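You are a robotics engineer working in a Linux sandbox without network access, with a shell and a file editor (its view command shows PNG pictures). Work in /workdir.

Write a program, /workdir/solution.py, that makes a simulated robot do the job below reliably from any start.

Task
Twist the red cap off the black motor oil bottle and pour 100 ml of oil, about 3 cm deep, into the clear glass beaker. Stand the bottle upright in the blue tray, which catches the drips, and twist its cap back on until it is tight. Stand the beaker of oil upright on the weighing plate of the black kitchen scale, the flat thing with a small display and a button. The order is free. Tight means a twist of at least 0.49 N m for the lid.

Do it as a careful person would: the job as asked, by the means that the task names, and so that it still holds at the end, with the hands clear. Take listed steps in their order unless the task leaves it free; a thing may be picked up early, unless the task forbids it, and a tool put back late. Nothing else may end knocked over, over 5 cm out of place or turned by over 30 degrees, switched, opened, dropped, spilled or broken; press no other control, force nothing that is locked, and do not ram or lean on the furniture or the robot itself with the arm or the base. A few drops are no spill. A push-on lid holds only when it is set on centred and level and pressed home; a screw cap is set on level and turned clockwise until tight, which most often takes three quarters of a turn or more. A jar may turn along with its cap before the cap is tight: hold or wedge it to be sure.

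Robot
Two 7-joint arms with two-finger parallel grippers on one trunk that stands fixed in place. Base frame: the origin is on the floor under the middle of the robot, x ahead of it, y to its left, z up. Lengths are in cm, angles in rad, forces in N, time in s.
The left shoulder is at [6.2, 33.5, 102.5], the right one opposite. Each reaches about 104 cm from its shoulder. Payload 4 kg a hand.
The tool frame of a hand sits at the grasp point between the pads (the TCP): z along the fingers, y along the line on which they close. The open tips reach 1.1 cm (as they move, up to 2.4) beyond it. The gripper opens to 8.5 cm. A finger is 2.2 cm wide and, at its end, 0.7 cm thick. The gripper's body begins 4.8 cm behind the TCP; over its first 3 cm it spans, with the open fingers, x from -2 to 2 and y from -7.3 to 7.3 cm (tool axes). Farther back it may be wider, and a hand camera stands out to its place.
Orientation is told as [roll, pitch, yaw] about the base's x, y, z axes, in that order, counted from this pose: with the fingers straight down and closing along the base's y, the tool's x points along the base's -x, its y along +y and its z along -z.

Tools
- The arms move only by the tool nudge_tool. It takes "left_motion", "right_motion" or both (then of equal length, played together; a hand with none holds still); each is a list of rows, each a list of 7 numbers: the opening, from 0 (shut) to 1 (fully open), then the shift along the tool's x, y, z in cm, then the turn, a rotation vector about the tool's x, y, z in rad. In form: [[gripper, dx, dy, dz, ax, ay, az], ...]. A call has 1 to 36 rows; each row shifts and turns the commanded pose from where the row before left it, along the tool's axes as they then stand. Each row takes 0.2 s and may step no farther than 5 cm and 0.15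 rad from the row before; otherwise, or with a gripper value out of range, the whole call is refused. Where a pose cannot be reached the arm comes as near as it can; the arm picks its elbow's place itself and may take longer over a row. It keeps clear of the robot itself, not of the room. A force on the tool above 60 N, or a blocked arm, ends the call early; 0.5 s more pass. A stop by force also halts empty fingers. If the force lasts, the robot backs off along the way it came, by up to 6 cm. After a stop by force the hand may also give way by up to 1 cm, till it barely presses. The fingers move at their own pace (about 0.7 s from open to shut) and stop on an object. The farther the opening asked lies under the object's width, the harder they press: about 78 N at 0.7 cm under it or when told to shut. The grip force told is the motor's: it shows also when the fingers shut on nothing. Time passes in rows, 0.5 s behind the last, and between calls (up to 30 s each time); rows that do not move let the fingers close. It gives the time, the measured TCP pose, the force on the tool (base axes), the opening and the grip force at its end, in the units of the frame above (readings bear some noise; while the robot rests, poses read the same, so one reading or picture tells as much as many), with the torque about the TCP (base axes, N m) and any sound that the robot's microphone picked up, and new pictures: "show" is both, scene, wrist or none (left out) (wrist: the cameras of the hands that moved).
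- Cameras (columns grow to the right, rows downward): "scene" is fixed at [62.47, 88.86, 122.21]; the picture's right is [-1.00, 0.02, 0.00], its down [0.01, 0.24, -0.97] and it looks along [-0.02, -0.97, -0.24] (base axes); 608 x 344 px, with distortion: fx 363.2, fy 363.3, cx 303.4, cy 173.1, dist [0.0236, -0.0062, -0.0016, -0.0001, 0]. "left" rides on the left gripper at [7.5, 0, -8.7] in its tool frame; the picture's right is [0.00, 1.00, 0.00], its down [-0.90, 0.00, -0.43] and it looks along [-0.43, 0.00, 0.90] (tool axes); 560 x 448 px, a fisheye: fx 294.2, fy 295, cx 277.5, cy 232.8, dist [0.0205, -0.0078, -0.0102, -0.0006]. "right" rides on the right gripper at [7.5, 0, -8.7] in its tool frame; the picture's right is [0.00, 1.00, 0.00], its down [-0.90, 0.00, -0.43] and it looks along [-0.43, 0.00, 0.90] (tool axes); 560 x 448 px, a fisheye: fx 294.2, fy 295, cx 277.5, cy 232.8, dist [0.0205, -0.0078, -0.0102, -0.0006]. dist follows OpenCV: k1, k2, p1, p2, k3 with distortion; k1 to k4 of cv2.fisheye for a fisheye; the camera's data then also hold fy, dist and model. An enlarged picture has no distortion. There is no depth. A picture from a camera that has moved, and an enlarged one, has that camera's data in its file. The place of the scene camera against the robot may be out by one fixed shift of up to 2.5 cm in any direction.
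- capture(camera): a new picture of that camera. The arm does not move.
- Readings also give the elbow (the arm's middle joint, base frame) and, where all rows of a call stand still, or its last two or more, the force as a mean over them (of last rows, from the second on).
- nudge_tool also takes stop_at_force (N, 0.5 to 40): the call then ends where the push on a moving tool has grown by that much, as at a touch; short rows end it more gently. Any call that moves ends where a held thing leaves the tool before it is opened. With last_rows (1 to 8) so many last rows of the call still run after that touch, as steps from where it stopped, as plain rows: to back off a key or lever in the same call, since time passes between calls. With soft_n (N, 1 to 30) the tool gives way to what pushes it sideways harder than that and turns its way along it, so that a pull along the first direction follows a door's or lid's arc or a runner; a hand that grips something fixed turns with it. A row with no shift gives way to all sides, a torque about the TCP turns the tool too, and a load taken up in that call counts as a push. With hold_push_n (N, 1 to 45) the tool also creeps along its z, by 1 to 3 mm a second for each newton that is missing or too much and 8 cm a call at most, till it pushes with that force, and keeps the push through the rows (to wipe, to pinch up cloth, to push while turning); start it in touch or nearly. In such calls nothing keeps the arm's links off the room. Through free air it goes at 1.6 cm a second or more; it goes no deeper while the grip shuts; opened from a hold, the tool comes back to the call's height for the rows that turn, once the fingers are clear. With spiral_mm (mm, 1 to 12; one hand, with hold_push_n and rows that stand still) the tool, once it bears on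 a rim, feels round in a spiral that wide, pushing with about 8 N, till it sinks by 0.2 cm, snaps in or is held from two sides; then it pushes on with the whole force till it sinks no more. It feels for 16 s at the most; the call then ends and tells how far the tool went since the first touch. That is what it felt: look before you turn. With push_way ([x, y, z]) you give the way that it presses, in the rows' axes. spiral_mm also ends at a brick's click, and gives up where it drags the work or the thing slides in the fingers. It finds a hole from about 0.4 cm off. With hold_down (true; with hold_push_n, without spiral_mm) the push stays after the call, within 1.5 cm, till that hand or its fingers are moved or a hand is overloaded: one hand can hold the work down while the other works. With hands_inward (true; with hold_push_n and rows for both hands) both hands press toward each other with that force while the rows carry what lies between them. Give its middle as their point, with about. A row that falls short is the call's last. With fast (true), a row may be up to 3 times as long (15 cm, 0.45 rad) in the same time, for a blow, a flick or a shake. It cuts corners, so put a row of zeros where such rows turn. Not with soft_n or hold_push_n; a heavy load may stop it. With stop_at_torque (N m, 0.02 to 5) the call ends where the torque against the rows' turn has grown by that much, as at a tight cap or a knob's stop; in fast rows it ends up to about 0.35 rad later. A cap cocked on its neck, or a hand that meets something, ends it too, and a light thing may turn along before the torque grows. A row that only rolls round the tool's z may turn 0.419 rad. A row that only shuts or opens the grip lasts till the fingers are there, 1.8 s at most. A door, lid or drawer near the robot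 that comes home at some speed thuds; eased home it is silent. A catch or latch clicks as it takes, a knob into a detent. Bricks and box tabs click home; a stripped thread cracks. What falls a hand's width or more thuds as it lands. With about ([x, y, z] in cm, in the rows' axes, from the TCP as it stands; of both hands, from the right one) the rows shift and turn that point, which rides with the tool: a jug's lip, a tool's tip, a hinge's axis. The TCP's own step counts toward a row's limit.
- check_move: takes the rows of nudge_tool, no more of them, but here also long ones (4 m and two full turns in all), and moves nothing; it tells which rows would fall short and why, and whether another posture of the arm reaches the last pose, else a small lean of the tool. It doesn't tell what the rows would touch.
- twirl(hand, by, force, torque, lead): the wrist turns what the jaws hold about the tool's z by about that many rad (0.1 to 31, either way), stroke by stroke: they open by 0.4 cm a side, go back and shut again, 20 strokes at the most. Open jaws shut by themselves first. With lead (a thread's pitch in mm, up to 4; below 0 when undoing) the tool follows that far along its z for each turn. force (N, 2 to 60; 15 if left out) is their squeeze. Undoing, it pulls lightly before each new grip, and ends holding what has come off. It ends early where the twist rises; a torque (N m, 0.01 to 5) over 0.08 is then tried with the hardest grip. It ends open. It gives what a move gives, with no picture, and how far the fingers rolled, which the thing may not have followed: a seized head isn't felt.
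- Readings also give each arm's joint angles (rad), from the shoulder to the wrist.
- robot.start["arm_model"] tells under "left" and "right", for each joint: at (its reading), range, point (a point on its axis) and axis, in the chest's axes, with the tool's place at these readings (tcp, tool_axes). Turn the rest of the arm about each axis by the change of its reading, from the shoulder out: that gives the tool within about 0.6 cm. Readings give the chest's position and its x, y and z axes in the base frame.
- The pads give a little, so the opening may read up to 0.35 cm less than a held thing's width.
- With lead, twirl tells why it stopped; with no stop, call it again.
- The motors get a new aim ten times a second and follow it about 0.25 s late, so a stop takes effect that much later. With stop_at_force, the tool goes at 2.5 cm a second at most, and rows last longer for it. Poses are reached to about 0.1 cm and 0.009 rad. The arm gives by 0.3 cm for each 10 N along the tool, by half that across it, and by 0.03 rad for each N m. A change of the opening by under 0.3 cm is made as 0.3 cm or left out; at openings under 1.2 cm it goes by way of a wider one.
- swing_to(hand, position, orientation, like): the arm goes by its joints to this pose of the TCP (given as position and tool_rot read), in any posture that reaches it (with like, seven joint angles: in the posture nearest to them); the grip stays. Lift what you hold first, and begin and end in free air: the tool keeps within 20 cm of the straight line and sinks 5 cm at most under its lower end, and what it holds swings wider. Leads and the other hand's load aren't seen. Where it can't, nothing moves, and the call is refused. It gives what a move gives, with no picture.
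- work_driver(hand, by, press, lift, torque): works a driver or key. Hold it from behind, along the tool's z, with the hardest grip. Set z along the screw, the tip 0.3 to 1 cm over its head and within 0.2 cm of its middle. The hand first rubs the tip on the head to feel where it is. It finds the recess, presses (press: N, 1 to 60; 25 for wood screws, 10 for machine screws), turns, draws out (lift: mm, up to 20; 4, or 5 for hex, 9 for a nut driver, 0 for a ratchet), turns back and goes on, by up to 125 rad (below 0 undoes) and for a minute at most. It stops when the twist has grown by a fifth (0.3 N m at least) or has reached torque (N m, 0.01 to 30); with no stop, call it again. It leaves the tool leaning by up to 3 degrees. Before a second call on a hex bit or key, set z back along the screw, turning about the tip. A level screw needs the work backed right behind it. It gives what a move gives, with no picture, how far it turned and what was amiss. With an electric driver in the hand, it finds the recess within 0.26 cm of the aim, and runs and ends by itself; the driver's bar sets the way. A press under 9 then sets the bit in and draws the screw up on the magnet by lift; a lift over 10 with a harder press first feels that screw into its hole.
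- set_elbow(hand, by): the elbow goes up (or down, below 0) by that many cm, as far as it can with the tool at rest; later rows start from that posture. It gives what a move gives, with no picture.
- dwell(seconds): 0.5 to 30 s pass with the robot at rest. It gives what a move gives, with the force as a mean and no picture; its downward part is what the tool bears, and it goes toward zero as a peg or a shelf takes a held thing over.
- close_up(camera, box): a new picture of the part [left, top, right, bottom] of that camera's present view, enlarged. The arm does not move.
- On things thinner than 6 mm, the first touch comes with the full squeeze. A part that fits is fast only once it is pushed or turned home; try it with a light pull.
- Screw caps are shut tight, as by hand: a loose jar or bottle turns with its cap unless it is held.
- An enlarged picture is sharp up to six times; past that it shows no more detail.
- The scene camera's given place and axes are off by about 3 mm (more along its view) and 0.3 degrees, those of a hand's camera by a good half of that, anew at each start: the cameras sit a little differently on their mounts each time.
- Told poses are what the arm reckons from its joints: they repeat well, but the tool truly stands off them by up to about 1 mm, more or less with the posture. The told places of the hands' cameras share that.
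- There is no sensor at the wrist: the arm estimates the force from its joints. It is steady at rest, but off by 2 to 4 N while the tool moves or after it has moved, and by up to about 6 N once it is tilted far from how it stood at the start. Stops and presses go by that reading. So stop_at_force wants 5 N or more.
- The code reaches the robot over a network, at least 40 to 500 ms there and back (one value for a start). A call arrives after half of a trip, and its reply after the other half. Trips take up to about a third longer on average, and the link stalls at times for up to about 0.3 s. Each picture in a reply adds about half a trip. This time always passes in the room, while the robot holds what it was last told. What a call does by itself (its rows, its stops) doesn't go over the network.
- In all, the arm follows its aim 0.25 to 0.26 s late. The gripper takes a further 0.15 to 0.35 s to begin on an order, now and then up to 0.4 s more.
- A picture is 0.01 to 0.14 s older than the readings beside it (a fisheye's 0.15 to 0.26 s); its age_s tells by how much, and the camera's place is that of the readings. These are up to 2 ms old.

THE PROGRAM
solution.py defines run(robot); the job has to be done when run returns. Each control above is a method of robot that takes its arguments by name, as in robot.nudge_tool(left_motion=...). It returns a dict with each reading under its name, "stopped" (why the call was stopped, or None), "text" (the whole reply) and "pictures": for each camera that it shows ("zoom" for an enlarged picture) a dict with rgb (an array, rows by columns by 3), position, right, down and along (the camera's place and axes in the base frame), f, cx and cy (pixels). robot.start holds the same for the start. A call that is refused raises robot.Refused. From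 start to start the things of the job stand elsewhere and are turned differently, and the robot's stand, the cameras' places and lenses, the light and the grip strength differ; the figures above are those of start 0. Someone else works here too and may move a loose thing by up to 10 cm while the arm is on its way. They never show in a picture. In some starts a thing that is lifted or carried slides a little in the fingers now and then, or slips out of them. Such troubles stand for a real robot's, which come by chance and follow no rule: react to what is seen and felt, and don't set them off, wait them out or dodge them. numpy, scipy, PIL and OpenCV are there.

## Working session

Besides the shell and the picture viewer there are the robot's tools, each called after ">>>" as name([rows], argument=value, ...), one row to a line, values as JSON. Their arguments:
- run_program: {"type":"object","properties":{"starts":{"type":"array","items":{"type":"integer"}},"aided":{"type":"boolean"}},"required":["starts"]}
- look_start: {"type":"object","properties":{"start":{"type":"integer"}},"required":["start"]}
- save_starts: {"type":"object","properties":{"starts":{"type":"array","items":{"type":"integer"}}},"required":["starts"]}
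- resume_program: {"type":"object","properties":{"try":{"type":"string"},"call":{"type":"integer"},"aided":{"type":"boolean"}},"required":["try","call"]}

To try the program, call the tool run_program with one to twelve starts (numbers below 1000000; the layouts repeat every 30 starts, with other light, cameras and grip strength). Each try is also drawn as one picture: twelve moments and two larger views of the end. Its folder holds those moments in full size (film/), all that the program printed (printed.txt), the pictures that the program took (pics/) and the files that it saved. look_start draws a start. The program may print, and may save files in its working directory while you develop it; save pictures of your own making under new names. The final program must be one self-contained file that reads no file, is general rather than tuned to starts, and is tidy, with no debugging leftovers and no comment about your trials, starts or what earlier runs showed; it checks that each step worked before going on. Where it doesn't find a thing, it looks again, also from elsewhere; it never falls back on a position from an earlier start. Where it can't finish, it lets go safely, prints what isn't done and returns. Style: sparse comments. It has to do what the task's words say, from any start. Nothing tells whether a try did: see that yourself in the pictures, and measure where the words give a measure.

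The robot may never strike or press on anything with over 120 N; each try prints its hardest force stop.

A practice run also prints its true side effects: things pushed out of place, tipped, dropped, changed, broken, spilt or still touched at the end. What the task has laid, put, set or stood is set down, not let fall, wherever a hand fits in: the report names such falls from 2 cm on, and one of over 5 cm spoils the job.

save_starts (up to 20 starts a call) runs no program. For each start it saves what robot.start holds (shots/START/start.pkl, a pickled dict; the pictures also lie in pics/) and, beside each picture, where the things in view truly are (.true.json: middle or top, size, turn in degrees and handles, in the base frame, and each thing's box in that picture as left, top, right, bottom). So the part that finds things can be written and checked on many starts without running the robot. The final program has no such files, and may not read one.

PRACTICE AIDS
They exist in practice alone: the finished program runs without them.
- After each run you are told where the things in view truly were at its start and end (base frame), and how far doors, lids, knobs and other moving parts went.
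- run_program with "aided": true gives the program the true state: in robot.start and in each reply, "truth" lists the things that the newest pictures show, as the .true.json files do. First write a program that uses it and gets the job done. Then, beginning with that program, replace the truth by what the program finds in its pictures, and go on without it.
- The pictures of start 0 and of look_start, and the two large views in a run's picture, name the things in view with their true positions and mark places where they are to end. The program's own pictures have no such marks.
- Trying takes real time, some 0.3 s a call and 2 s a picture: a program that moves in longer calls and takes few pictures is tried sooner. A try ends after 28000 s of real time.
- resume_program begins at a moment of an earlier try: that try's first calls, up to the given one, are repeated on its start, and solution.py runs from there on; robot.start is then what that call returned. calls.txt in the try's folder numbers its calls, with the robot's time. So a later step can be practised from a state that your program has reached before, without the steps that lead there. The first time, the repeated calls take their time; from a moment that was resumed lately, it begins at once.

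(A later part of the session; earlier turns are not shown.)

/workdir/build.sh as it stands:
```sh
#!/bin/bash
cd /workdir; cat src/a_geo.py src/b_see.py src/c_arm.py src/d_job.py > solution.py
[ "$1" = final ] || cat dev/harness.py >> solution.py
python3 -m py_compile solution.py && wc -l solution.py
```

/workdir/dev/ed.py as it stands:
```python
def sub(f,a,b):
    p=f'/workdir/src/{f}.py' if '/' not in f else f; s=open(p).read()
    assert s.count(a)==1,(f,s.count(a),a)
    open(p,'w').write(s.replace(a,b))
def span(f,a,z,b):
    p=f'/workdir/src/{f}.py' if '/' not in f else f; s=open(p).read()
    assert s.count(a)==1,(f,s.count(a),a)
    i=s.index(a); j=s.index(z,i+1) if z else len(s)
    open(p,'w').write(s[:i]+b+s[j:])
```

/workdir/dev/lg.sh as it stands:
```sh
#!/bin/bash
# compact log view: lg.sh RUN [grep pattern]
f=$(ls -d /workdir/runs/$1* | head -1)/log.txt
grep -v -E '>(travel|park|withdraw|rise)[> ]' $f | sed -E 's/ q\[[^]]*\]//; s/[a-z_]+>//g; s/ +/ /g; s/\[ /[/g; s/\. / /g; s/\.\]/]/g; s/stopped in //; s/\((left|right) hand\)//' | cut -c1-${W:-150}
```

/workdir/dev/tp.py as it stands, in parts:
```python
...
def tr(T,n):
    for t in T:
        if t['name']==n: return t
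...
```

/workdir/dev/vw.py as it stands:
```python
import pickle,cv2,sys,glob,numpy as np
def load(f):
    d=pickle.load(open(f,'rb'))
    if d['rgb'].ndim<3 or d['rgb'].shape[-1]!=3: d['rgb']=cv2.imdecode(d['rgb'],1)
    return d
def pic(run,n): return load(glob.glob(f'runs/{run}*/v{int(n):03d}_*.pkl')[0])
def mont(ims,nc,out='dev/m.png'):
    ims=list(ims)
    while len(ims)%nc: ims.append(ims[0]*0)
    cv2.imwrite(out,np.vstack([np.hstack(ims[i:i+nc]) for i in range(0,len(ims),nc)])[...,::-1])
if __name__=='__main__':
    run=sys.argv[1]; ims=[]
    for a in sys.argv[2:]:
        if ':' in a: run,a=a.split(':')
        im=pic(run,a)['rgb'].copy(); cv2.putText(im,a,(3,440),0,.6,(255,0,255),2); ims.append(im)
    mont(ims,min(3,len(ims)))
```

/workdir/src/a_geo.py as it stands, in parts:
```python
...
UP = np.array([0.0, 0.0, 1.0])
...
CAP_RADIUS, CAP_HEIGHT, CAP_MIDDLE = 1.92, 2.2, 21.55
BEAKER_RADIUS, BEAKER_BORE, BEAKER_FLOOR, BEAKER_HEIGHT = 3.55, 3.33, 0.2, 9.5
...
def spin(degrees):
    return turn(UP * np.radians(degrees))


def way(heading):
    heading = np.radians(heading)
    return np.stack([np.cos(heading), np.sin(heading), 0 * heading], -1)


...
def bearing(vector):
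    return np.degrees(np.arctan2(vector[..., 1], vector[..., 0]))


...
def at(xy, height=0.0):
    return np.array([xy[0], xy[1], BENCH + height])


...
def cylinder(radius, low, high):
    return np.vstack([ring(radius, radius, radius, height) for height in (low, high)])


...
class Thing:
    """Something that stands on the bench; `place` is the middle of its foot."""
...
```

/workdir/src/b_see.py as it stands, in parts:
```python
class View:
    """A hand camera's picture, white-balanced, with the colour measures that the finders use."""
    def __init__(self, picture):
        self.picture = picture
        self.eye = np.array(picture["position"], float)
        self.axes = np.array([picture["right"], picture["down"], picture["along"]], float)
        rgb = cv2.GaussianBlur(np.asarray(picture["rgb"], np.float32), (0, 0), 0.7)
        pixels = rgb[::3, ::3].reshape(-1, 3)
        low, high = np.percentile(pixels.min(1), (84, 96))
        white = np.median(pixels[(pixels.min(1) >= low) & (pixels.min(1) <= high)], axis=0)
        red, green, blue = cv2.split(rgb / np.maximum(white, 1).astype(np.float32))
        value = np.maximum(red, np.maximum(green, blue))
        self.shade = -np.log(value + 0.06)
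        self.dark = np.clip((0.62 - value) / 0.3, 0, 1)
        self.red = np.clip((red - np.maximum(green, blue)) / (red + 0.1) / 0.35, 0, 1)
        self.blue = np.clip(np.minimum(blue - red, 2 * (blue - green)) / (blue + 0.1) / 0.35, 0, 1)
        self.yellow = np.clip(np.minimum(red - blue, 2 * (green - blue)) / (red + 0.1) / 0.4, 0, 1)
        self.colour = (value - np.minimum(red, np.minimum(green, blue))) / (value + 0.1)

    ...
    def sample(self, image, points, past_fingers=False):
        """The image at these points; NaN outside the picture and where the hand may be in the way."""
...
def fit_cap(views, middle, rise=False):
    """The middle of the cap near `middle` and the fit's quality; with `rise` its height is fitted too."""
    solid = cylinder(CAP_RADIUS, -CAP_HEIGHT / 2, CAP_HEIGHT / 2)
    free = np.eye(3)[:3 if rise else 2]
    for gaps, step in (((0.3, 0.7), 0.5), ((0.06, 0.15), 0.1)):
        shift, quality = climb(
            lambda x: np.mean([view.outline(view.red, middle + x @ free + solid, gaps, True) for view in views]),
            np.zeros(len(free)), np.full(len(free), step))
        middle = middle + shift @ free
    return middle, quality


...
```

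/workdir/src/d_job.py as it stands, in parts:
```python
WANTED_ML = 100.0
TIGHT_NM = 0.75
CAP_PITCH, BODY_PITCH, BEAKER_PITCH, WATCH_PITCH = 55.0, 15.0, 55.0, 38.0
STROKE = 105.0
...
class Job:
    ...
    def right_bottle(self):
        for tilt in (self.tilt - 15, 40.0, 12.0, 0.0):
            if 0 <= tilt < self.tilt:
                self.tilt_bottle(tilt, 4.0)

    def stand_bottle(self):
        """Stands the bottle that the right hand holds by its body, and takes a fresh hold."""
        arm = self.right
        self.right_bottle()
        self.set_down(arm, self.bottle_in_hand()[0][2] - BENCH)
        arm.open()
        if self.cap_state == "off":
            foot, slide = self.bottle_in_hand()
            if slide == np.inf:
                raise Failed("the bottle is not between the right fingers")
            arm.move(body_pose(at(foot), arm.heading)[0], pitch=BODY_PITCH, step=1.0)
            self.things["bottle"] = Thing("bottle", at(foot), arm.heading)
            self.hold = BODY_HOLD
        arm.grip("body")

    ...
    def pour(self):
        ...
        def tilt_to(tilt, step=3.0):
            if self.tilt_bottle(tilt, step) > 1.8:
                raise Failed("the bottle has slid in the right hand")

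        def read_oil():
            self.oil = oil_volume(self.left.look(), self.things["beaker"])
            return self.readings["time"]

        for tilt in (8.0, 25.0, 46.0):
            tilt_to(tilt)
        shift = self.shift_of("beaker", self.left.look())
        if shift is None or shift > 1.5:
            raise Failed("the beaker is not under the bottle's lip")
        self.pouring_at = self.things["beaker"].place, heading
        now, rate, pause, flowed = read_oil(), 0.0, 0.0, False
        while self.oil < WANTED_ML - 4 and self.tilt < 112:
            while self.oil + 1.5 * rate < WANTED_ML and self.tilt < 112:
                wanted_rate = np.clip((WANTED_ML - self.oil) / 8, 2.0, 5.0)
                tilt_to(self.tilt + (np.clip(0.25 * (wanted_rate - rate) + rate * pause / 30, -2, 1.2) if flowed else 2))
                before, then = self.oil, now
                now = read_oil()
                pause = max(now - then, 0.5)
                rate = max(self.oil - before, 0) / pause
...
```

```bash
cd /workdir && grep -E "^(==|!!)" runs/019_start0/log.txt; grep "  oil" runs/019_start0/log.txt | awk '{printf "%.0f ", $2}'; echo; W=190 dev/lg.sh 019 | sed -n '/== close_bottle/,$p' | grep -v "look " | sed -E 's/STOP row ([0-9]+) : the (force|torque)[^;]*;.*one/STOP \1 \2/' | head -110
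```

```text
== look_round after call 0
== open_bottle after call 4
== pour after call 67
== close_bottle after call 313
== bottle_to_tray after call 381
!! FAILED input and output rank must be > 0
0 0 0 0 0 0 0 0 0 0 0 0 0 0 0 0 13 12 20 31 35 41 50 57 61 68 75 79 82 83 86 87 90 96 93 93 93 93 93 93 93 93 93 93 93 99 95 95 95 95 95 95 95 95 95 95 95 95 100 95 95 95 95 95 95 95 95 95 95 95 95 96 102 98 
== close_bottle after call 313
 pour_heading 25.0
 station (array([61., -6., 85]), np.float64(60.0))
 bottle_in_hand hold [-2.21 -0.07 12.86] slide 0.9 err [0.06 -0.01 -0.02] tilt 0.0
#316 t=283.2 R carry n14 p[59.92 -7.91 98.77] w5.71 F[0 4 -14] T[0.4 -0.33 -0.48]
 bottle_in_hand hold [-2.26 0.03 12.83] slide 0.8 err [0.06 -0.05 -0.02] tilt 0.0
 bottle_in_hand hold [-2.24 0.02 12.81] slide 0.8 err [0.04 -0.04 0 ] tilt 0.0
#319 t=285.6 R touch n9 p[59.94 -7.94 97.89] w5.71 F[-2 2 -6] T[0.23 -0.24 -0.65] STOP row 6 : the force on the tool changed by as much as was asked; the commanded pose now lies on the row's
#320 t=286.8 R open n1 p[59.94 -7.93 97.93] w8.52 F[-0 3 -4] T[0.32 -0.19 -0.48]
 bottle_in_hand hold [-1.91 -0.09 12.93] slide 1.0 err [-0.16 0.02 0.05] tilt 0.0
#322 t=288.0 R move n2 p[59.65 -8.17 96.99] w8.52 F[-2 3 -2] T[0.23 -0.27 -0.66]
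#323 t=290.0 R open n1 p[59.64 -8.22 96.98] w5.71 F[0 2 -2] T[0.28 -0.26 -0.5 ]
 find cap [60.17 24.33] yaw 0 err [0.17 0.13]
#327 t=295.6 L move n1 p[55.62 25.16 93.37] w6.68 F[-0 -0 0] T[-0.07 -0.02 0.1 ]
#328 t=301.0 L touch n24 p[59.59 24.47 87.69] w6.68 F[-0 0 -0] T[-0.2 -0.02 -0.07]
#329 t=303.1 L open n1 p[59.57 24.47 87.7 ] w3.93 F[-0 0 -0] T[-0.2 -0.01 -0.14]
 bottle_in_hand hold [-2.42 -0.05 12.01] slide 0.1 err [0.03 0.01 0.02] tilt 0.0
 bottle_in_hand hold [-2.43 -0.06 12.01] slide 0.1 err [0.04 0.03 -0.08] tilt 0.0
 bottle_in_hand hold [-2.43 -0.06 12.02] slide 0.1 err [0.03 0.03 -0.09] tilt 0.0
 cap_in_hand [60.46 -6.26 110.89] err [-0.04 0.04 -0.11]
#337 t=311.6 L move n2 p[60.5 -6.16 111.1 ] w3.93 F[0 1 -1] T[-0.3 -0.03 0.07]
 cap_in_hand [60.86 -6 109.53] err [-0.04 0 -0.17]
#339 t=312.7 L move n1 p[60.37 -6.16 111.21] w3.93 F[0 1 -2] T[-0.03 -0.01 -0.05]
#340 t=315.8 L touch n12 p[60.4 -6.21 108.38] w3.93 F[-1 1 -0] T[-0.24 -0.19 0.04] STOP row 12 : the force on the tool changed by as much as was asked; the commanded pose now lies on the row
 cap_in_hand [61 -5.97 107.78] err [0.2 0.03 0.78]
#342 t=317.3 L move n3 p[60.32 -6.07 111.24] w3.93 F[1 2 -2] T[-0.06 0.05 -0.26]
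 bottle_in_hand hold [-2.43 -0.05 12.02] slide 0.1 err [0.02 0.09 -0.08] tilt 0.0
 bottle_in_hand hold [-2.44 -0.05 12.02] slide 0.1 err [0.02 0.09 -0.08] tilt 0.0
 bottle_in_hand hold [-2.44 -0.05 12.02] slide 0.2 err [0.02 0.09 -0.08] tilt 0.0
 cap_in_hand [60.7 -5.91 109.62] err [-0 -0.01 -0.08]
#347 t=319.0 L move n1 p[60.75 -5.86 111.1 ] w3.93 F[0 2 -1] T[-0.36 -0.09 -0.09]
 cap_in_hand [61.08 -5.72 109.53] err [-0.02 -0.02 -0.17]
#349 t=320.1 L move n1 p[60.75 -5.8 111.18] w3.93 F[1 2 -0] T[-0.3 0.19 -0.29]
#350 t=322.3 L touch n12 p[60.72 -5.83 109.98] w3.93 F[0 2 -0] T[-0.26 -0.13 -0.05] STOP row 8 : the force on the tool changed by as much as was asked; the commanded pose now lies on the row
#351 t=336.4 L seat_cap n2 p[60.37 -6.09 108.42] w3.93 F[1 -0 2] T[-0.03 0.23 -0.03] STOP row 2 : it sank and bears again, or is held from two sides; the commanded pose is now the measured o
 cap_in_hand [60.74 -5.94 106.91] err [-0.06 0.06 -0.09]
 cap_in_hand [60.74 -5.94 106.9 ] err [-0.06 0.06 -0.1 ]
#354 t=338.4 L open n1 p[60.37 -6.09 108.42] w6.56 F[1 0 1] T[0 0.17 -0.03]
#355 t=339.2 L move n1 p[60.06 -6.12 108.43] w6.56 F[1 -0 1] T[0.11 0.33 0.08]
 cap_in_hand [60.83 -6 106.85] err [-0.07 0 -0.05]
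#357 t=340.2 L move n1 p[60.32 -6.13 108.26] w6.56 F[1 -0 0] T[0.1 0.25 0.19]
#358 t=342.3 L open n1 p[60.29 -6.17 108.27] w3.93 F[1 -0 3] T[-0.08 0.12 -0.04]
#359 t=347.4 L stroke n22 p[60.75 -5.48 108.18] w3.93 F[-2 -2 8] T[-0.14 -0.5 0.25]
#360 t=349.0 L open n1 p[60.77 -5.49 108.17] w6.56 F[-2 1 -1] T[-0.34 -0.52 0.22]
#361 t=353.2 L move n18 p[60.21 -6.03 107.79] w6.56 F[2 2 -0] T[-0.28 0.23 -0.13]
 cap_in_hand [60.82 -6.01 106.61] err [-0.08 -0.01 -0.09]
#363 t=354.3 L move n1 p[60.22 -6.26 107.99] w6.56 F[1 2 -1] T[-0.33 0.11 -0.04]
#364 t=356.4 L open n1 p[60.22 -6.23 108.03] w3.93 F[1 1 -2] T[-0.25 -0.03 -0.19]
#365 t=361.4 L stroke n22 p[60.82 -5.43 107.95] w3.93 F[-1 0 9] T[0.11 -0.28 0.19]
#366 t=363.0 L open n1 p[60.82 -5.43 107.95] w6.56 F[-1 0 1] T[-0.16 -0.31 0.14]
#367 t=367.2 L move n18 p[60.09 -6.14 107.54] w6.56 F[-0 2 -1] T[-0.3 -0.15 -0.19]
 cap_in_hand [60.88 -5.99 106.6 ] err [-0.02 0.01 -0 ]
#369 t=368.3 L move n1 p[60.3 -6.14 107.93] w6.56 F[-1 2 -1] T[-0.21 -0.1 -0.19]
#370 t=370.2 L open n1 p[60.33 -6.22 107.98] w3.88 F[-1 1 -0] T[-0.14 -0.06 -0.22]
#371 t=373.5 L stroke n22 p[60.28 -5.76 107.94] w3.88 F[-1 0 1] T[0.12 -0.29 -0.13] STOP 12 torque
#372 t=374.7 L open n1 p[60.28 -5.76 107.93] w6.56 F[-2 1 -1] T[-0.16 -0.25 0.2 ]
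#373 t=377.1 L move n9 p[60.29 -6.18 108.07] w6.56 F[-0 3 0] T[-0.35 0.03 -0.29]
 cap_in_hand [60.87 -5.92 106.59] err [0.07 0.08 -0.01]
#375 t=378.1 L move n1 p[60.27 -6.05 108.07] w6.56 F[-1 3 -0] T[-0.32 0 -0.33]
#376 t=379.8 L open n1 p[60.23 -6.14 108.11] w3.88 F[-0 0 3] T[-0.25 -0.03 -0.36]
#377 t=380.9 L stroke n22 p[60.14 -6.01 108.09] w3.88 F[-0 1 2] T[-0.01 0.12 -0.64] STOP 3 torque
== bottle_to_tray after call 381
 find bottle [60.97 -5.76] yaw 58 err [0.27 0.14] -1.4
 find tray [70.02 -37.48] yaw 31 err [0.12 0.42] 0.1
 find beaker [60.25 7.9 ] yaw 0 err [0.05 0.2 ]
 find bottle [60.89 -5.77] yaw 58 err [0.19 0.13] -0.9
#391 t=407.8 R move n1 p[57.07 -7.76 113.02] w7.57 F[1 1 -2] T[-0.15 -0.17 -0.17]
#392 t=413.2 R touch n24 p[60.58 -6 107.34] w7.57 F[-1 1 -1] T[-0.19 -0.27 -0.26]
#393 t=414.6 R open n1 p[60.59 -5.99 107.37] w3.93 F[-2 1 -2] T[-0.21 -0.35 -0.26]
 cap_in_hand [60.91 -5.73 106.29] err [0.21 0.17 -0.31]
 find tray None
#395 t=418.2 R carry n13 p[63.21 -15.15 109.21] w3.96 F[0 3 2] T[-0.04 0.21 -0.39]
 cap_in_hand [63.35 -14.92 106.45] err [0.15 0.18 -0.25]
 find tray None
!! FAILED input and output rank must be > 0
Traceback (most recent call last):
 File "solution.py", line 1237, in run
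 try: _run(spy)
 ~~~~^^^^^
 File "solution.py", line 1139, in run
 getattr(job, step)()
 ~~~~~~~~~~~~~~~~~~^^
 File "solution.py", line 1227, in traced
 try: return f(s, *a, **k)
 ~^^^^^^^^^^^^
 File "solution.py", line 1101, in bottle_to_tray
 self.move_bottle(lambda: (self.things["tray"].place, self.things["tray"].yaw), "tray")
 ~~~~~~~~~~~~~~~~^^^^^^^^^^^^^^^^^^^^^^^^^^^^^^^^^^^^^^^^^^^^^^^^^^^^^^^^^^^^^^^^^^^^^^
 File "solution.py", line 831, in move_bottle
 foot = self.carry(arm, "bottle", gauge, nearest_goal, target)
 File "solution.py", line 779, in carry
 if not firm and self.clearance(at(foot, 1.0), (kind,)) > SIZES[kind][0] + 0.5:
 ~~~~~~~~~~~~~~^^^^^^^^^^^^^^^^^^^^^^^^
 File "solution.py", line 649, in clearance
 beside = map_coordinates(self.clutter, np.moveaxis(cells, -1, 0), order=1, mode="nearest")
RuntimeError: input and output rank must be > 0

END
```

```bash
cd /workdir && cat > dev/tcap.py <<'E'
import sys; sys.path.insert(0,'dev')
from tp import *
from vw import load
T0=np.diag([-1.,1,-1])
for run in sys.argv[1:]:
  for f in sorted(glob.glob(f'runs/{run}*/v*.pkl')):
    d=load(f)
    if not ('cap_in_hand' in d['where'] or d['where'].endswith('move_bottle>carry')): continue
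    h='left' if 'left' in f else 'right'; st=d['state']; p=np.array(st[h+'_position']); R=Rotation.from_euler('xyz',st[h+'_tool_rot']).as_matrix()@T0
    hd=bearing(R[:,1])+90; guess=p+0.5*way(hd)-1.1*UP; t=np.array(tr(d['truth'],'lid')['centre']); V=View(d)
    m,q=fit_cap([V],guess,True); m2,q2=fit_cap([V],t,True)
    print(f[5:8],f[-13:-4],spin(-hd)@(m-t),f'{q:.2f}',spin(-hd)@(m2-t),f'{q2:.2f}')
E
python3 dev/tcap.py 017 019 | awk '{ if ($0 ~ /0\.[4-9][0-9]* *\] 0.*\[/ || NR%4==0) print }'; python3 - <<'E'
import sys; sys.path.insert(0,'dev')
from vw import *
ims=[cv2.resize(pic(r,n)['rgb'][200:380,190:370],None,fx=2.3,fy=2.3,interpolation=cv2.INTER_CUBIC) for r,n in (('019',341),('019',352),('017',66),('019',396))]
mont(ims,4)
E
```

```text
017 v037_left [0.2  0.21 0.19] 0.86 [0.2  0.21 0.19] 0.86
017 v050_left [0.14 0.19 0.08] 0.87 [0.14 0.19 0.08] 0.87
017 v066_left [-0.01  0.15  0.95] 0.39 [-0.01  0.15  0.95] 0.39
017 v229_left [ 0.2   0.17 -0.03] 0.66 [ 0.2   0.17 -0.02] 0.66
017 v240_left [0.4  0.01 0.52] 0.73 [0.4  0.01 0.52] 0.73
019 011_right [ 0.32  0.07 -0.28] 0.68 [ 0.32  0.07 -0.28] 0.68
019 v035_left [0.1  0.15 0.2 ] 0.88 [0.1  0.16 0.2 ] 0.88
019 v051_left [0.09 0.17 0.1 ] 0.88 [0.09 0.17 0.11] 0.87
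019 v341_left [0.37 0.12 0.95] 0.38 [0.15 0.15 0.04] 0.63
019 v353_left [0.13 0.21 0.07] 0.62 [0.13 0.21 0.05] 0.62
019 v374_left [0.26 0.2  0.16] 0.85 [0.26 0.2  0.16] 0.85
```

View /workdir/dev/m.png

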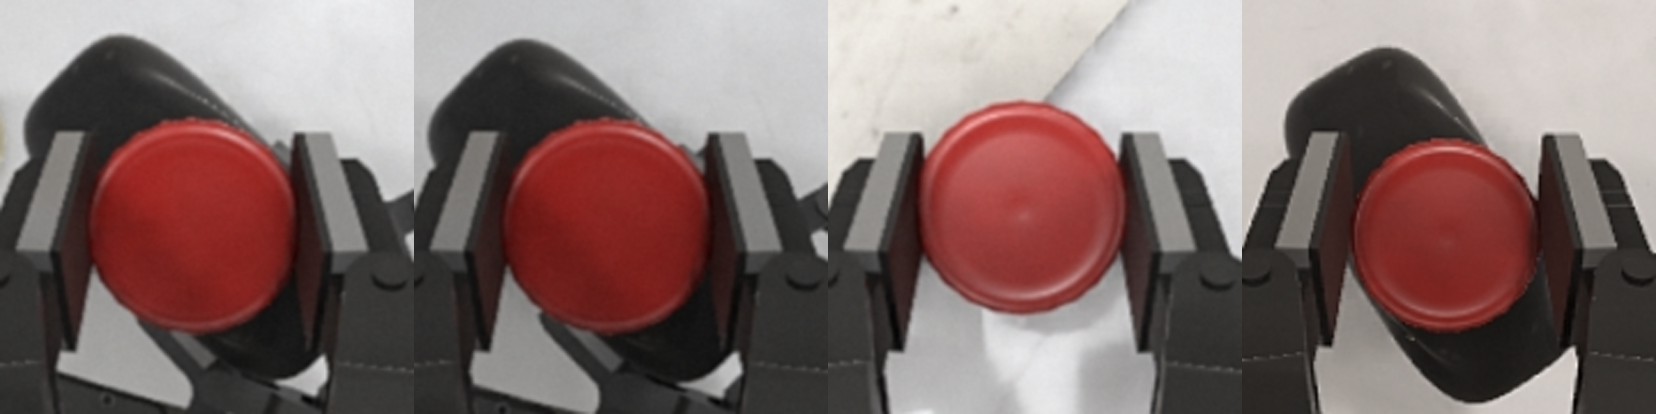

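```bash
cd /workdir && python3 - <<'E'
import sys; sys.path.insert(0,'dev')
from ed import *
sub('b_see','np.clip((red - np.maximum(green, blue)) / (red + 0.1) / 0.35, 0, 1)','np.clip(((red - np.maximum(green, blue)) / (red + 0.3) - 0.1) / 0.28, 0, 1)')
sub('d_job','''        beside = map_coordinates(self.clutter, np.moveaxis(cells, -1, 0), order=1, mode="nearest")
''','''        beside = map_coordinates(self.clutter, cells.reshape(-1, 2).T, order=1, mode="nearest").reshape(cells.shape[:-1])
''')
E
python3 dev/tcap.py 017 019 | awk 'NR%3==0'; python3 dev/tp.py | cut -c1-45; python3 - <<'E'
import sys; sys.path.insert(0,'/workdir/dev')
from tp import *
from vw import *
for n in (189,193,202,206):
    d=pic('017',n); V=View(d); b=Thing('beaker',at((60.2,7.7)))
    out=way(bearing(b.place-V.eye)+np.linspace(-60,60,27)); hs=np.arange(2.5,3.9,.1)
    P=b.place+BEAKER_BORE*out+hs[:,None,None]*UP
    print(n,'yel',V.sample(V.yellow,P).mean(1)); print('    sha',V.sample(V.shade,P).mean(1))
E
```

```text
017 019_right [ 0.28 -0.07 -0.55] 0.78 [ 0.27 -0.07 -0.55] 0.78
017 v040_left [ 0.1   0.19 -0.06] 0.88 [ 0.1   0.18 -0.06] 0.88
017 v056_left [ 0.19  0.17 -0.13] 0.88 [ 0.19  0.17 -0.12] 0.88
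017 v229_left [ 0.19  0.19 -0.34] 0.78 [ 0.19  0.19 -0.34] 0.78
017 v240_left [0.38 0.03 0.24] 0.73 [0.38 0.03 0.23] 0.73
019 015_right [ 0.31 -0.14 -0.52] 0.78 [ 0.31 -0.14 -0.52] 0.78
019 v036_left [ 0.09  0.17 -0.17] 0.88 [ 0.09  0.17 -0.17] 0.88
019 v051_left [ 0.09  0.18 -0.16] 0.87 [ 0.09  0.18 -0.16] 0.87
019 v338_left [ 0.13  0.18 -0.33] 0.77 [ 0.13  0.18 -0.33] 0.77
019 v348_left [ 0.15  0.15 -0.35] 0.76 [ 0.15  0.15 -0.35] 0.76
019 v356_left [ 0.12  0.16 -0.17] 0.87 [ 0.11  0.16 -0.17] 0.87
019 v374_left [ 0.25  0.2  -0.12] 0.87 [ 0.25  0.2  -0.12] 0.87
0 edge 50.0 | bot  0.04  0.24  -0.6 q0.43 | b
1 edge 49.5 | bot -0.11  0.28   1.7 q0.57 | b
2 edge 45.0 | bot  0.03  0.24  -2.7 q0.48 | b
3 edge 45.0 | bot  0.09  0.17  -0.8 q0.50 | b
4 edge 44.8 | bot -0.03  0.67  -1.5 q0.38 | b
5 edge 39.8 | bot -0.18  0.21   0.4 q0.46 | b
6 edge 49.5 | bot  0.03 -0.07  -3.1 q0.48 | b
7 edge 49.5 | bot -0.21  0.44   2.2 q0.40 | b
8 edge 49.5 | bot -0.23 -0.01   0.3 q0.50 | b
9 edge 44.8 | bot -0.04  0.07   0.9 q0.36 | b
189 yel [0.97 0.97 0.98 0.96 0.92 0.81 0.64 0.46 0.29 0.17 0.1  0.06 0.06 0.07]
    sha [0.61 0.63 0.65 0.66 0.67 0.67 0.67 0.64 0.58 0.5  0.42 0.37 0.33 0.31]
193 yel [0.81 0.79 0.75 0.68 0.58 0.47 0.35 0.23 0.15 0.1  0.07 0.06 0.06 0.07]
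    sha [0.66 0.68 0.7  0.71 0.72 0.72 0.68 0.61 0.51 0.43 0.38 0.36 0.35 0.35]
202 yel [0.96 0.96 0.97 0.97 0.95 0.89 0.76 0.59 0.42 0.27 0.17 0.11 0.09 0.09]
    sha [0.6  0.62 0.63 0.65 0.67 0.68 0.68 0.66 0.63 0.56 0.49 0.42 0.37 0.33]
206 yel [0.83 0.8  0.77 0.73 0.66 0.56 0.45 0.33 0.22 0.15 0.11 0.09 0.08 0.09]
    sha [0.66 0.67 0.69 0.7  0.71 0.72 0.72 0.69 0.62 0.53 0.46 0.41 0.38 0.36]
```

```bash
cd /workdir && python3 - <<'E'
import sys; sys.path.insert(0,'dev')
from ed import *
sub('b_see','solid = cylinder(CAP_RADIUS, -CAP','solid = cylinder(CAP_RADIUS - 0.05, -CAP')
span('d_job','        now, rate, pause, flowed = read_oil()','        self.right_bottle()\n        if abs','''        read_oil()
        tilt, flowed = self.tilt, False
        while self.oil < WANTED_ML - 7 and tilt < 112:
            now, rate = self.readings["time"], 0.0
            while self.oil + 1.5 * rate < WANTED_ML + RIPPLE_ML and tilt < 112:
                tilt_to(tilt)
                before, then, now = self.oil, now, read_oil()
                gain = max(self.oil - before, 0)
                rate, flowed = gain / max(now - then, 0.5), flowed or gain > 2.5
                wanted_rate = np.clip((WANTED_ML - self.oil) / 8, 2.0, 5.0)
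                tilt += np.clip(0.25 * (wanted_rate - rate) + gain / 30, -2, 1.2) if flowed else 2
            tilt = self.tilt - 0.5
            tilt_to(tilt - 10, 6.0)
            self.readings.update(self.robot.dwell(seconds=2.5))
            read_oil()
''')
sub('d_job','WANTED_ML = 100.0\n','WANTED_ML = 100.0\nRIPPLE_ML = 4.0  # by this much the level reads high while oil runs in\n')
E
./build.sh; echo '{"run":"019","step":"bottle_to_tray"}' > dev/resume.json
```

```text
1242 solution.py
```

>>> resume_program(try="019_start0", call=381, aided=true)

```text
start 0: the program ran to its end; ended at 520 s after 82 calls; force stops 0; side effects: none; picture: runs/020_start0/film.png
truly, at the start (base frame, cm): motor oil bottle middle [70.5, -3.1, 96.1], turned -178.0 degrees; lab beaker middle [60.2, 7.7, 89.7], turned 157.0 degrees; bolt tray top [69.9, -37.9, 85.4], turned -149.0 degrees; kitchen scale pan top [81.8, 30.4, 86.8], turned -90.0 degrees; lid middle [70.5, -3.1, 106.5], turned -178.0 degrees
truly, at the end (base frame, cm): motor oil bottle middle [69.5, -37.8, 96.7], turned -149.0 degrees; lab beaker middle [82.4, 31.4, 91.5], turned -177.0 degrees; bolt tray top [69.9, -37.9, 85.4], turned -149.0 degrees; kitchen scale pan top [81.8, 30.4, 86.8], turned -90.0 degrees; lid middle [69.4, -37.8, 107.1], turned -100.0 degrees
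truly, parts that move: kitchen scale tare button slides from 0 (shut) to 2 (open) mm: -0 at the start, -0 to -0 on the way, -0 at the end; vice jaw slides from 0 (shut) to 80 (open) mm: 0 at the start, 0 to 0 on the way, 0 at the end; vice screw bar turns from 0 (shut) to 200 (open) degrees: 0 at the start, 0 to 0 on the way, 0 at the end
the bottle has slid in the right hand
the beaker was not found
~^^^^^^^^^^^^
  File "solution.py", line 1131, in check
    self.survey("bottle", "tray", "scale", "beaker")
    ~~~~~~~~~~~^^^^^^^^^^^^^^^^^^^^^^^^^^^^^^^^^^^^^
  File "solution.py", line 633, in survey
    raise Failed(f"the {missing[0]} was not found")
<run_path>.Failed: the beaker was not found
```

```bash
cd /workdir && sed -i 's#| cut -c1-#| sed -E "s/STOP row ([0-9]+) : the (force|torque).*/STOP \\1 \\2/; s/; the commanded pose[^.]*one//" | cut -c1-#' dev/lg.sh; W=150 dev/lg.sh 020 | grep -v "look .*\(survey\|approach\)" | head -90; ls runs/020_start0/v*
```

```text
== bottle_to_tray after call 381
 find bottle [60.79 -5.99] yaw 59 err [0.09 -0.09] -0.4
 find tray [70.06 -37.55] yaw 31 err [0.16 0.35] 0.1
 find beaker [60.25 7.8 ] yaw 0 err [0.05 0.1 ]
 find bottle [60.98 -5.77] yaw 58 err [0.28 0.13] -1.0
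#391 t=409.6 R move n1 p[57.1 -7.7 112.96] w7.57 F[-0 -0 -3] T[0.06 -0.44 -0.04]
#392 t=415.0 R touch n24 p[60.62 -5.96 107.26] w7.57 F[1 -1 -1] T[-0.04 -0.05 0.07]
#393 t=417.1 R open n1 p[60.63 -5.98 107.26] w3.88 F[1 -1 -1] T[-0.09 -0.16 0.06]
#394 look right carry cap tool[-0.3 -0.04 0.6 ] tilt 0 yaw -71.0
 cap_in_hand [60.92 -5.73 106.32] err [0.22 0.17 -0.28]
 find tray None
#395 t=420.8 R carry n13 p[63.19 -15.19 109.04] w3.93 F[-1 2 1] T[-0.03 -0.12 -0.09]
#396 look right carry cap tool[-1.36 -0.06 2.02] tilt 3 yaw -79.0
 cap_in_hand [63.39 -14.94 106.41] err [0.19 0.16 -0.19]
 find tray None
!! FAILED the bottle has slid in the right hand
#397 t=422.5 R touch n5 p[63.16 -15.31 109.03] w3.93 F[1 -0 -6] T[-0.01 0.05 -0.06] STOP 4 force
== bottle_to_tray after call 400
 find bottle [62.61 -14.35] yaw 51 err [0.21 0.35] 0.3
 find tray [70.08 -37.52] yaw 31 err [0.18 0.38] 0.0
 find beaker [60.25 7.8 ] yaw 0 err [0.05 0.1 ]
 find bottle [62.62 -14.47] yaw 49 err [0.22 0.23] -1.7
#408 t=438.7 R move n1 p[58.45 -15.87 113 ] w7.48 F[1 -1 -2] T[-0.05 -0.11 -0.13]
#409 t=444.1 R touch n24 p[62.24 -14.53 107.28] w7.48 F[-0 0 -2] T[-0.22 -0.24 -0.1 ]
#410 t=445.8 R open n1 p[62.25 -14.64 107.32] w3.88 F[2 -2 -4] T[0.11 -0.14 -0.02]
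#411 look right carry cap tool[-0.34 -0.11 0.64] tilt 0 yaw -80.0
 cap_in_hand [62.52 -14.38 106.33] err [0.22 0.12 -0.27]
 find tray None
#412 t=449.4 R carry n13 p[65.26 -23.83 109.41] w3.88 F[0 0 -10] T[-0.23 -0.22 -0.05]
#413 look right carry cap tool[-0.33 -0.1 0.76] tilt 1 yaw -87.0
 cap_in_hand [65.55 -23.57 108.4 ] err [0.15 0.13 -0.2 ]
 find tray None
#414 t=452.8 R carry n11 p[68.14 -33.12 112.63] w3.88 F[2 -1 -11] T[-0.12 -0.09 -0.09]
#415 look right carry cap tool[-0.37 -0.11 0.64] tilt 1 yaw -95.0
 cap_in_hand [68.44 -32.9 111.65] err [0.24 0.1 -0.25]
 find tray None
#416 t=455.0 R carry n6 p[69.73 -37.68 112.68] w3.88 F[-1 1 -6] T[-0.3 0.03 -0.08]
#417 look right carry cap tool[-0.39 -0.08 0.68] tilt 1 yaw -99.0
 cap_in_hand [70.06 -37.52 111.73] err [0.26 0.08 -0.17]
 find tray None
#418 t=456.7 R move n4 p[69.78 -37.66 109.61] w3.88 F[-0 2 -10] T[-0.29 -0.4 -0.32]
#419 t=459.3 R touch n12 p[69.82 -37.72 107.92] w3.88 F[-0 0 -8] T[-0.19 -0.3 -0.3 ] STOP 10 force
== beaker_to_scale after call 421
 find beaker [60.25 7.9 ] yaw 0 err [0.05 0.2 ]
 find scale [80.07 30.8 ] yaw 1 err [0.06 0.42] 0.5
 find beaker [60.2 7.9] yaw 0 err [-0 0.2]
#429 t=472.1 L move n1 p[56.61 9.53 98.06] w8.52 F[-0 1 0] T[-0.16 -0.09 0.01]
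#430 t=477.5 L touch n24 p[60.22 7.85 92.32] w8.52 F[-0 0 -1] T[-0.11 -0.23 0.01]
#431 t=478.9 L open n1 p[60.2 7.8 92.36] w7.00 F[0 -0 -0] T[-0.18 0.01 0.08]
#432 look left carry beaker tool[-1.43 -0.13 2.13] tilt 0 yaw 158.0
 find scale None
#433 t=482.4 L carry n12 p[66.93 15.05 93.23] w7.00 F[0 0 -2] T[-0.22 -0.04 -0.03]
#434 look left carry beaker tool[-1.47 -0.08 2.18] tilt 0 yaw 166.0
 find scale None
#435 t=485.6 L carry n11 p[73.75 22.16 95.22] w7.00 F[-1 2 -2] T[-0.35 -0.26 -0.18]
#436 look left carry beaker tool[-1.48 -0.14 2.16] tilt 0 yaw 174.0
 find scale [82.44 33.06] yaw -90 err [0.63 0.86] 89.7
#437 t=489.5 L carry n14 p[82.34 31.37 95.19] w7.00 F[-1 1 -2] T[-0.17 -0.14 -0.1 ]
#438 look left carry beaker tool[-1.43 -0.13 2.16] tilt 0 yaw -177.0
 find scale None
#439 t=491.8 L touch n9 p[82.47 31.32 94.12] w7.00 F[-0 1 0] T[-0.34 -0.06 -0.08] STOP 7 force
#442 look left beaker_to_scale
== check after call 442
 find bottle [69.75 -37.59] yaw 30 err [0.25 0.21] -1.3
 find tray [70.12 -37.6 ] yaw 31 err [0.22 0.3 ] -0.3
 find scale [79.98 30.78] yaw 1 err [-0.02 0.41] 0.9
 find beaker None
 find beaker None
 find beaker None
!! FAILED the beaker was not found
Traceback (most recent call last):
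 File "solution.py", line 1240, in run
 try: _run(spy)
 ~~~~^^^^^
 File "solution.py", line 1142, in run
 getattr(job, step)()
 ~~~~~~~~~~~~~~~~~~^^
 File "solution.py", line 1230, in traced
 try: return f(s, *a, **k)
 ~^^^^^^^^^^^^
 File "solution.py", line 1131, in check
 self.survey("bottle", "tray", "scale", "beaker")
 ~~~~~~~~~~~^^^^^^^^^^^^^^^^^^^^^^^^^^^^^^^^^^^^^
 File "solution.py", line 633, in survey
 raise Failed(f"the {missing[0]} was not found")
<.Failed: the beaker was not found

END
runs/020_start0/v386_left.pkl
runs/020_start0/v387_right.pkl
runs/020_start0/v390_right.pkl
runs/020_start0/v394_right.pkl
runs/020_start0/v396_right.pkl
runs/020_start0/v403_left.pkl
runs/020_start0/v404_right.pkl
runs/020_start0/v407_right.pkl
runs/020_start0/v411_right.pkl
runs/020_start0/v413_right.pkl
runs/020_start0/v415_right.pkl
runs/020_start0/v417_right.pkl
runs/020_start0/v424_left.pkl
runs/020_start0/v425_right.pkl
runs/020_start0/v428_left.pkl
runs/020_start0/v432_left.pkl
runs/020_start0/v434_left.pkl
runs/020_start0/v436_left.pkl
runs/020_start0/v438_left.pkl
runs/020_start0/v442_left.pkl
runs/020_start0/v446_left.pkl
runs/020_start0/v447_right.pkl
runs/020_start0/v452_left.pkl
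runs/020_start0/v453_right.pkl
runs/020_start0/v458_left.pkl
runs/020_start0/v459_right.pkl
```

View /workdir/runs/020_start0/film.png

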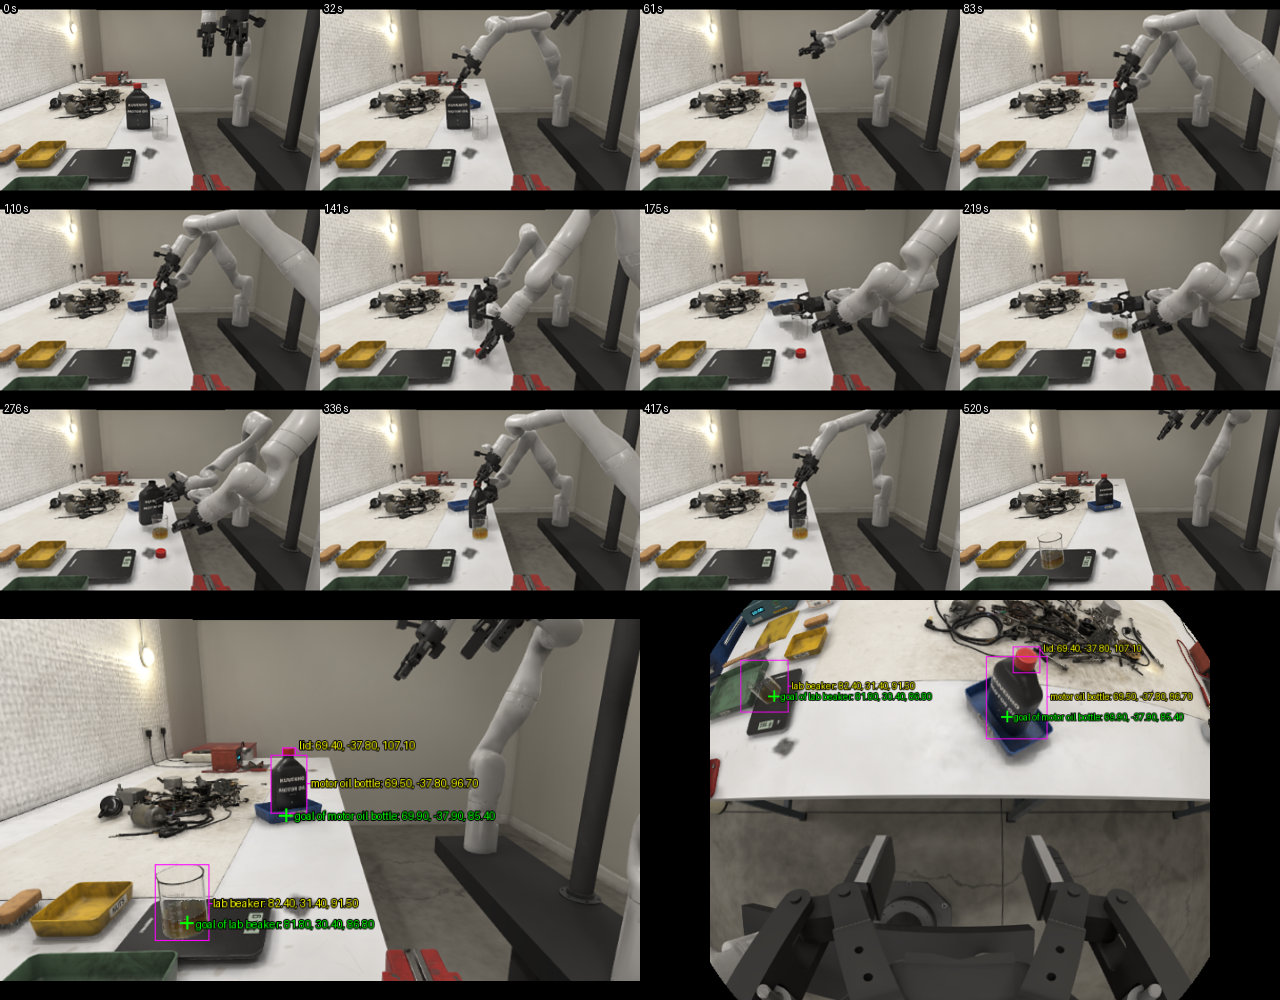

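```bash
cd /workdir && python3 dev/vw.py 020 411 413 415 432 436 438 442 446 452
```

```text
(no output)
```

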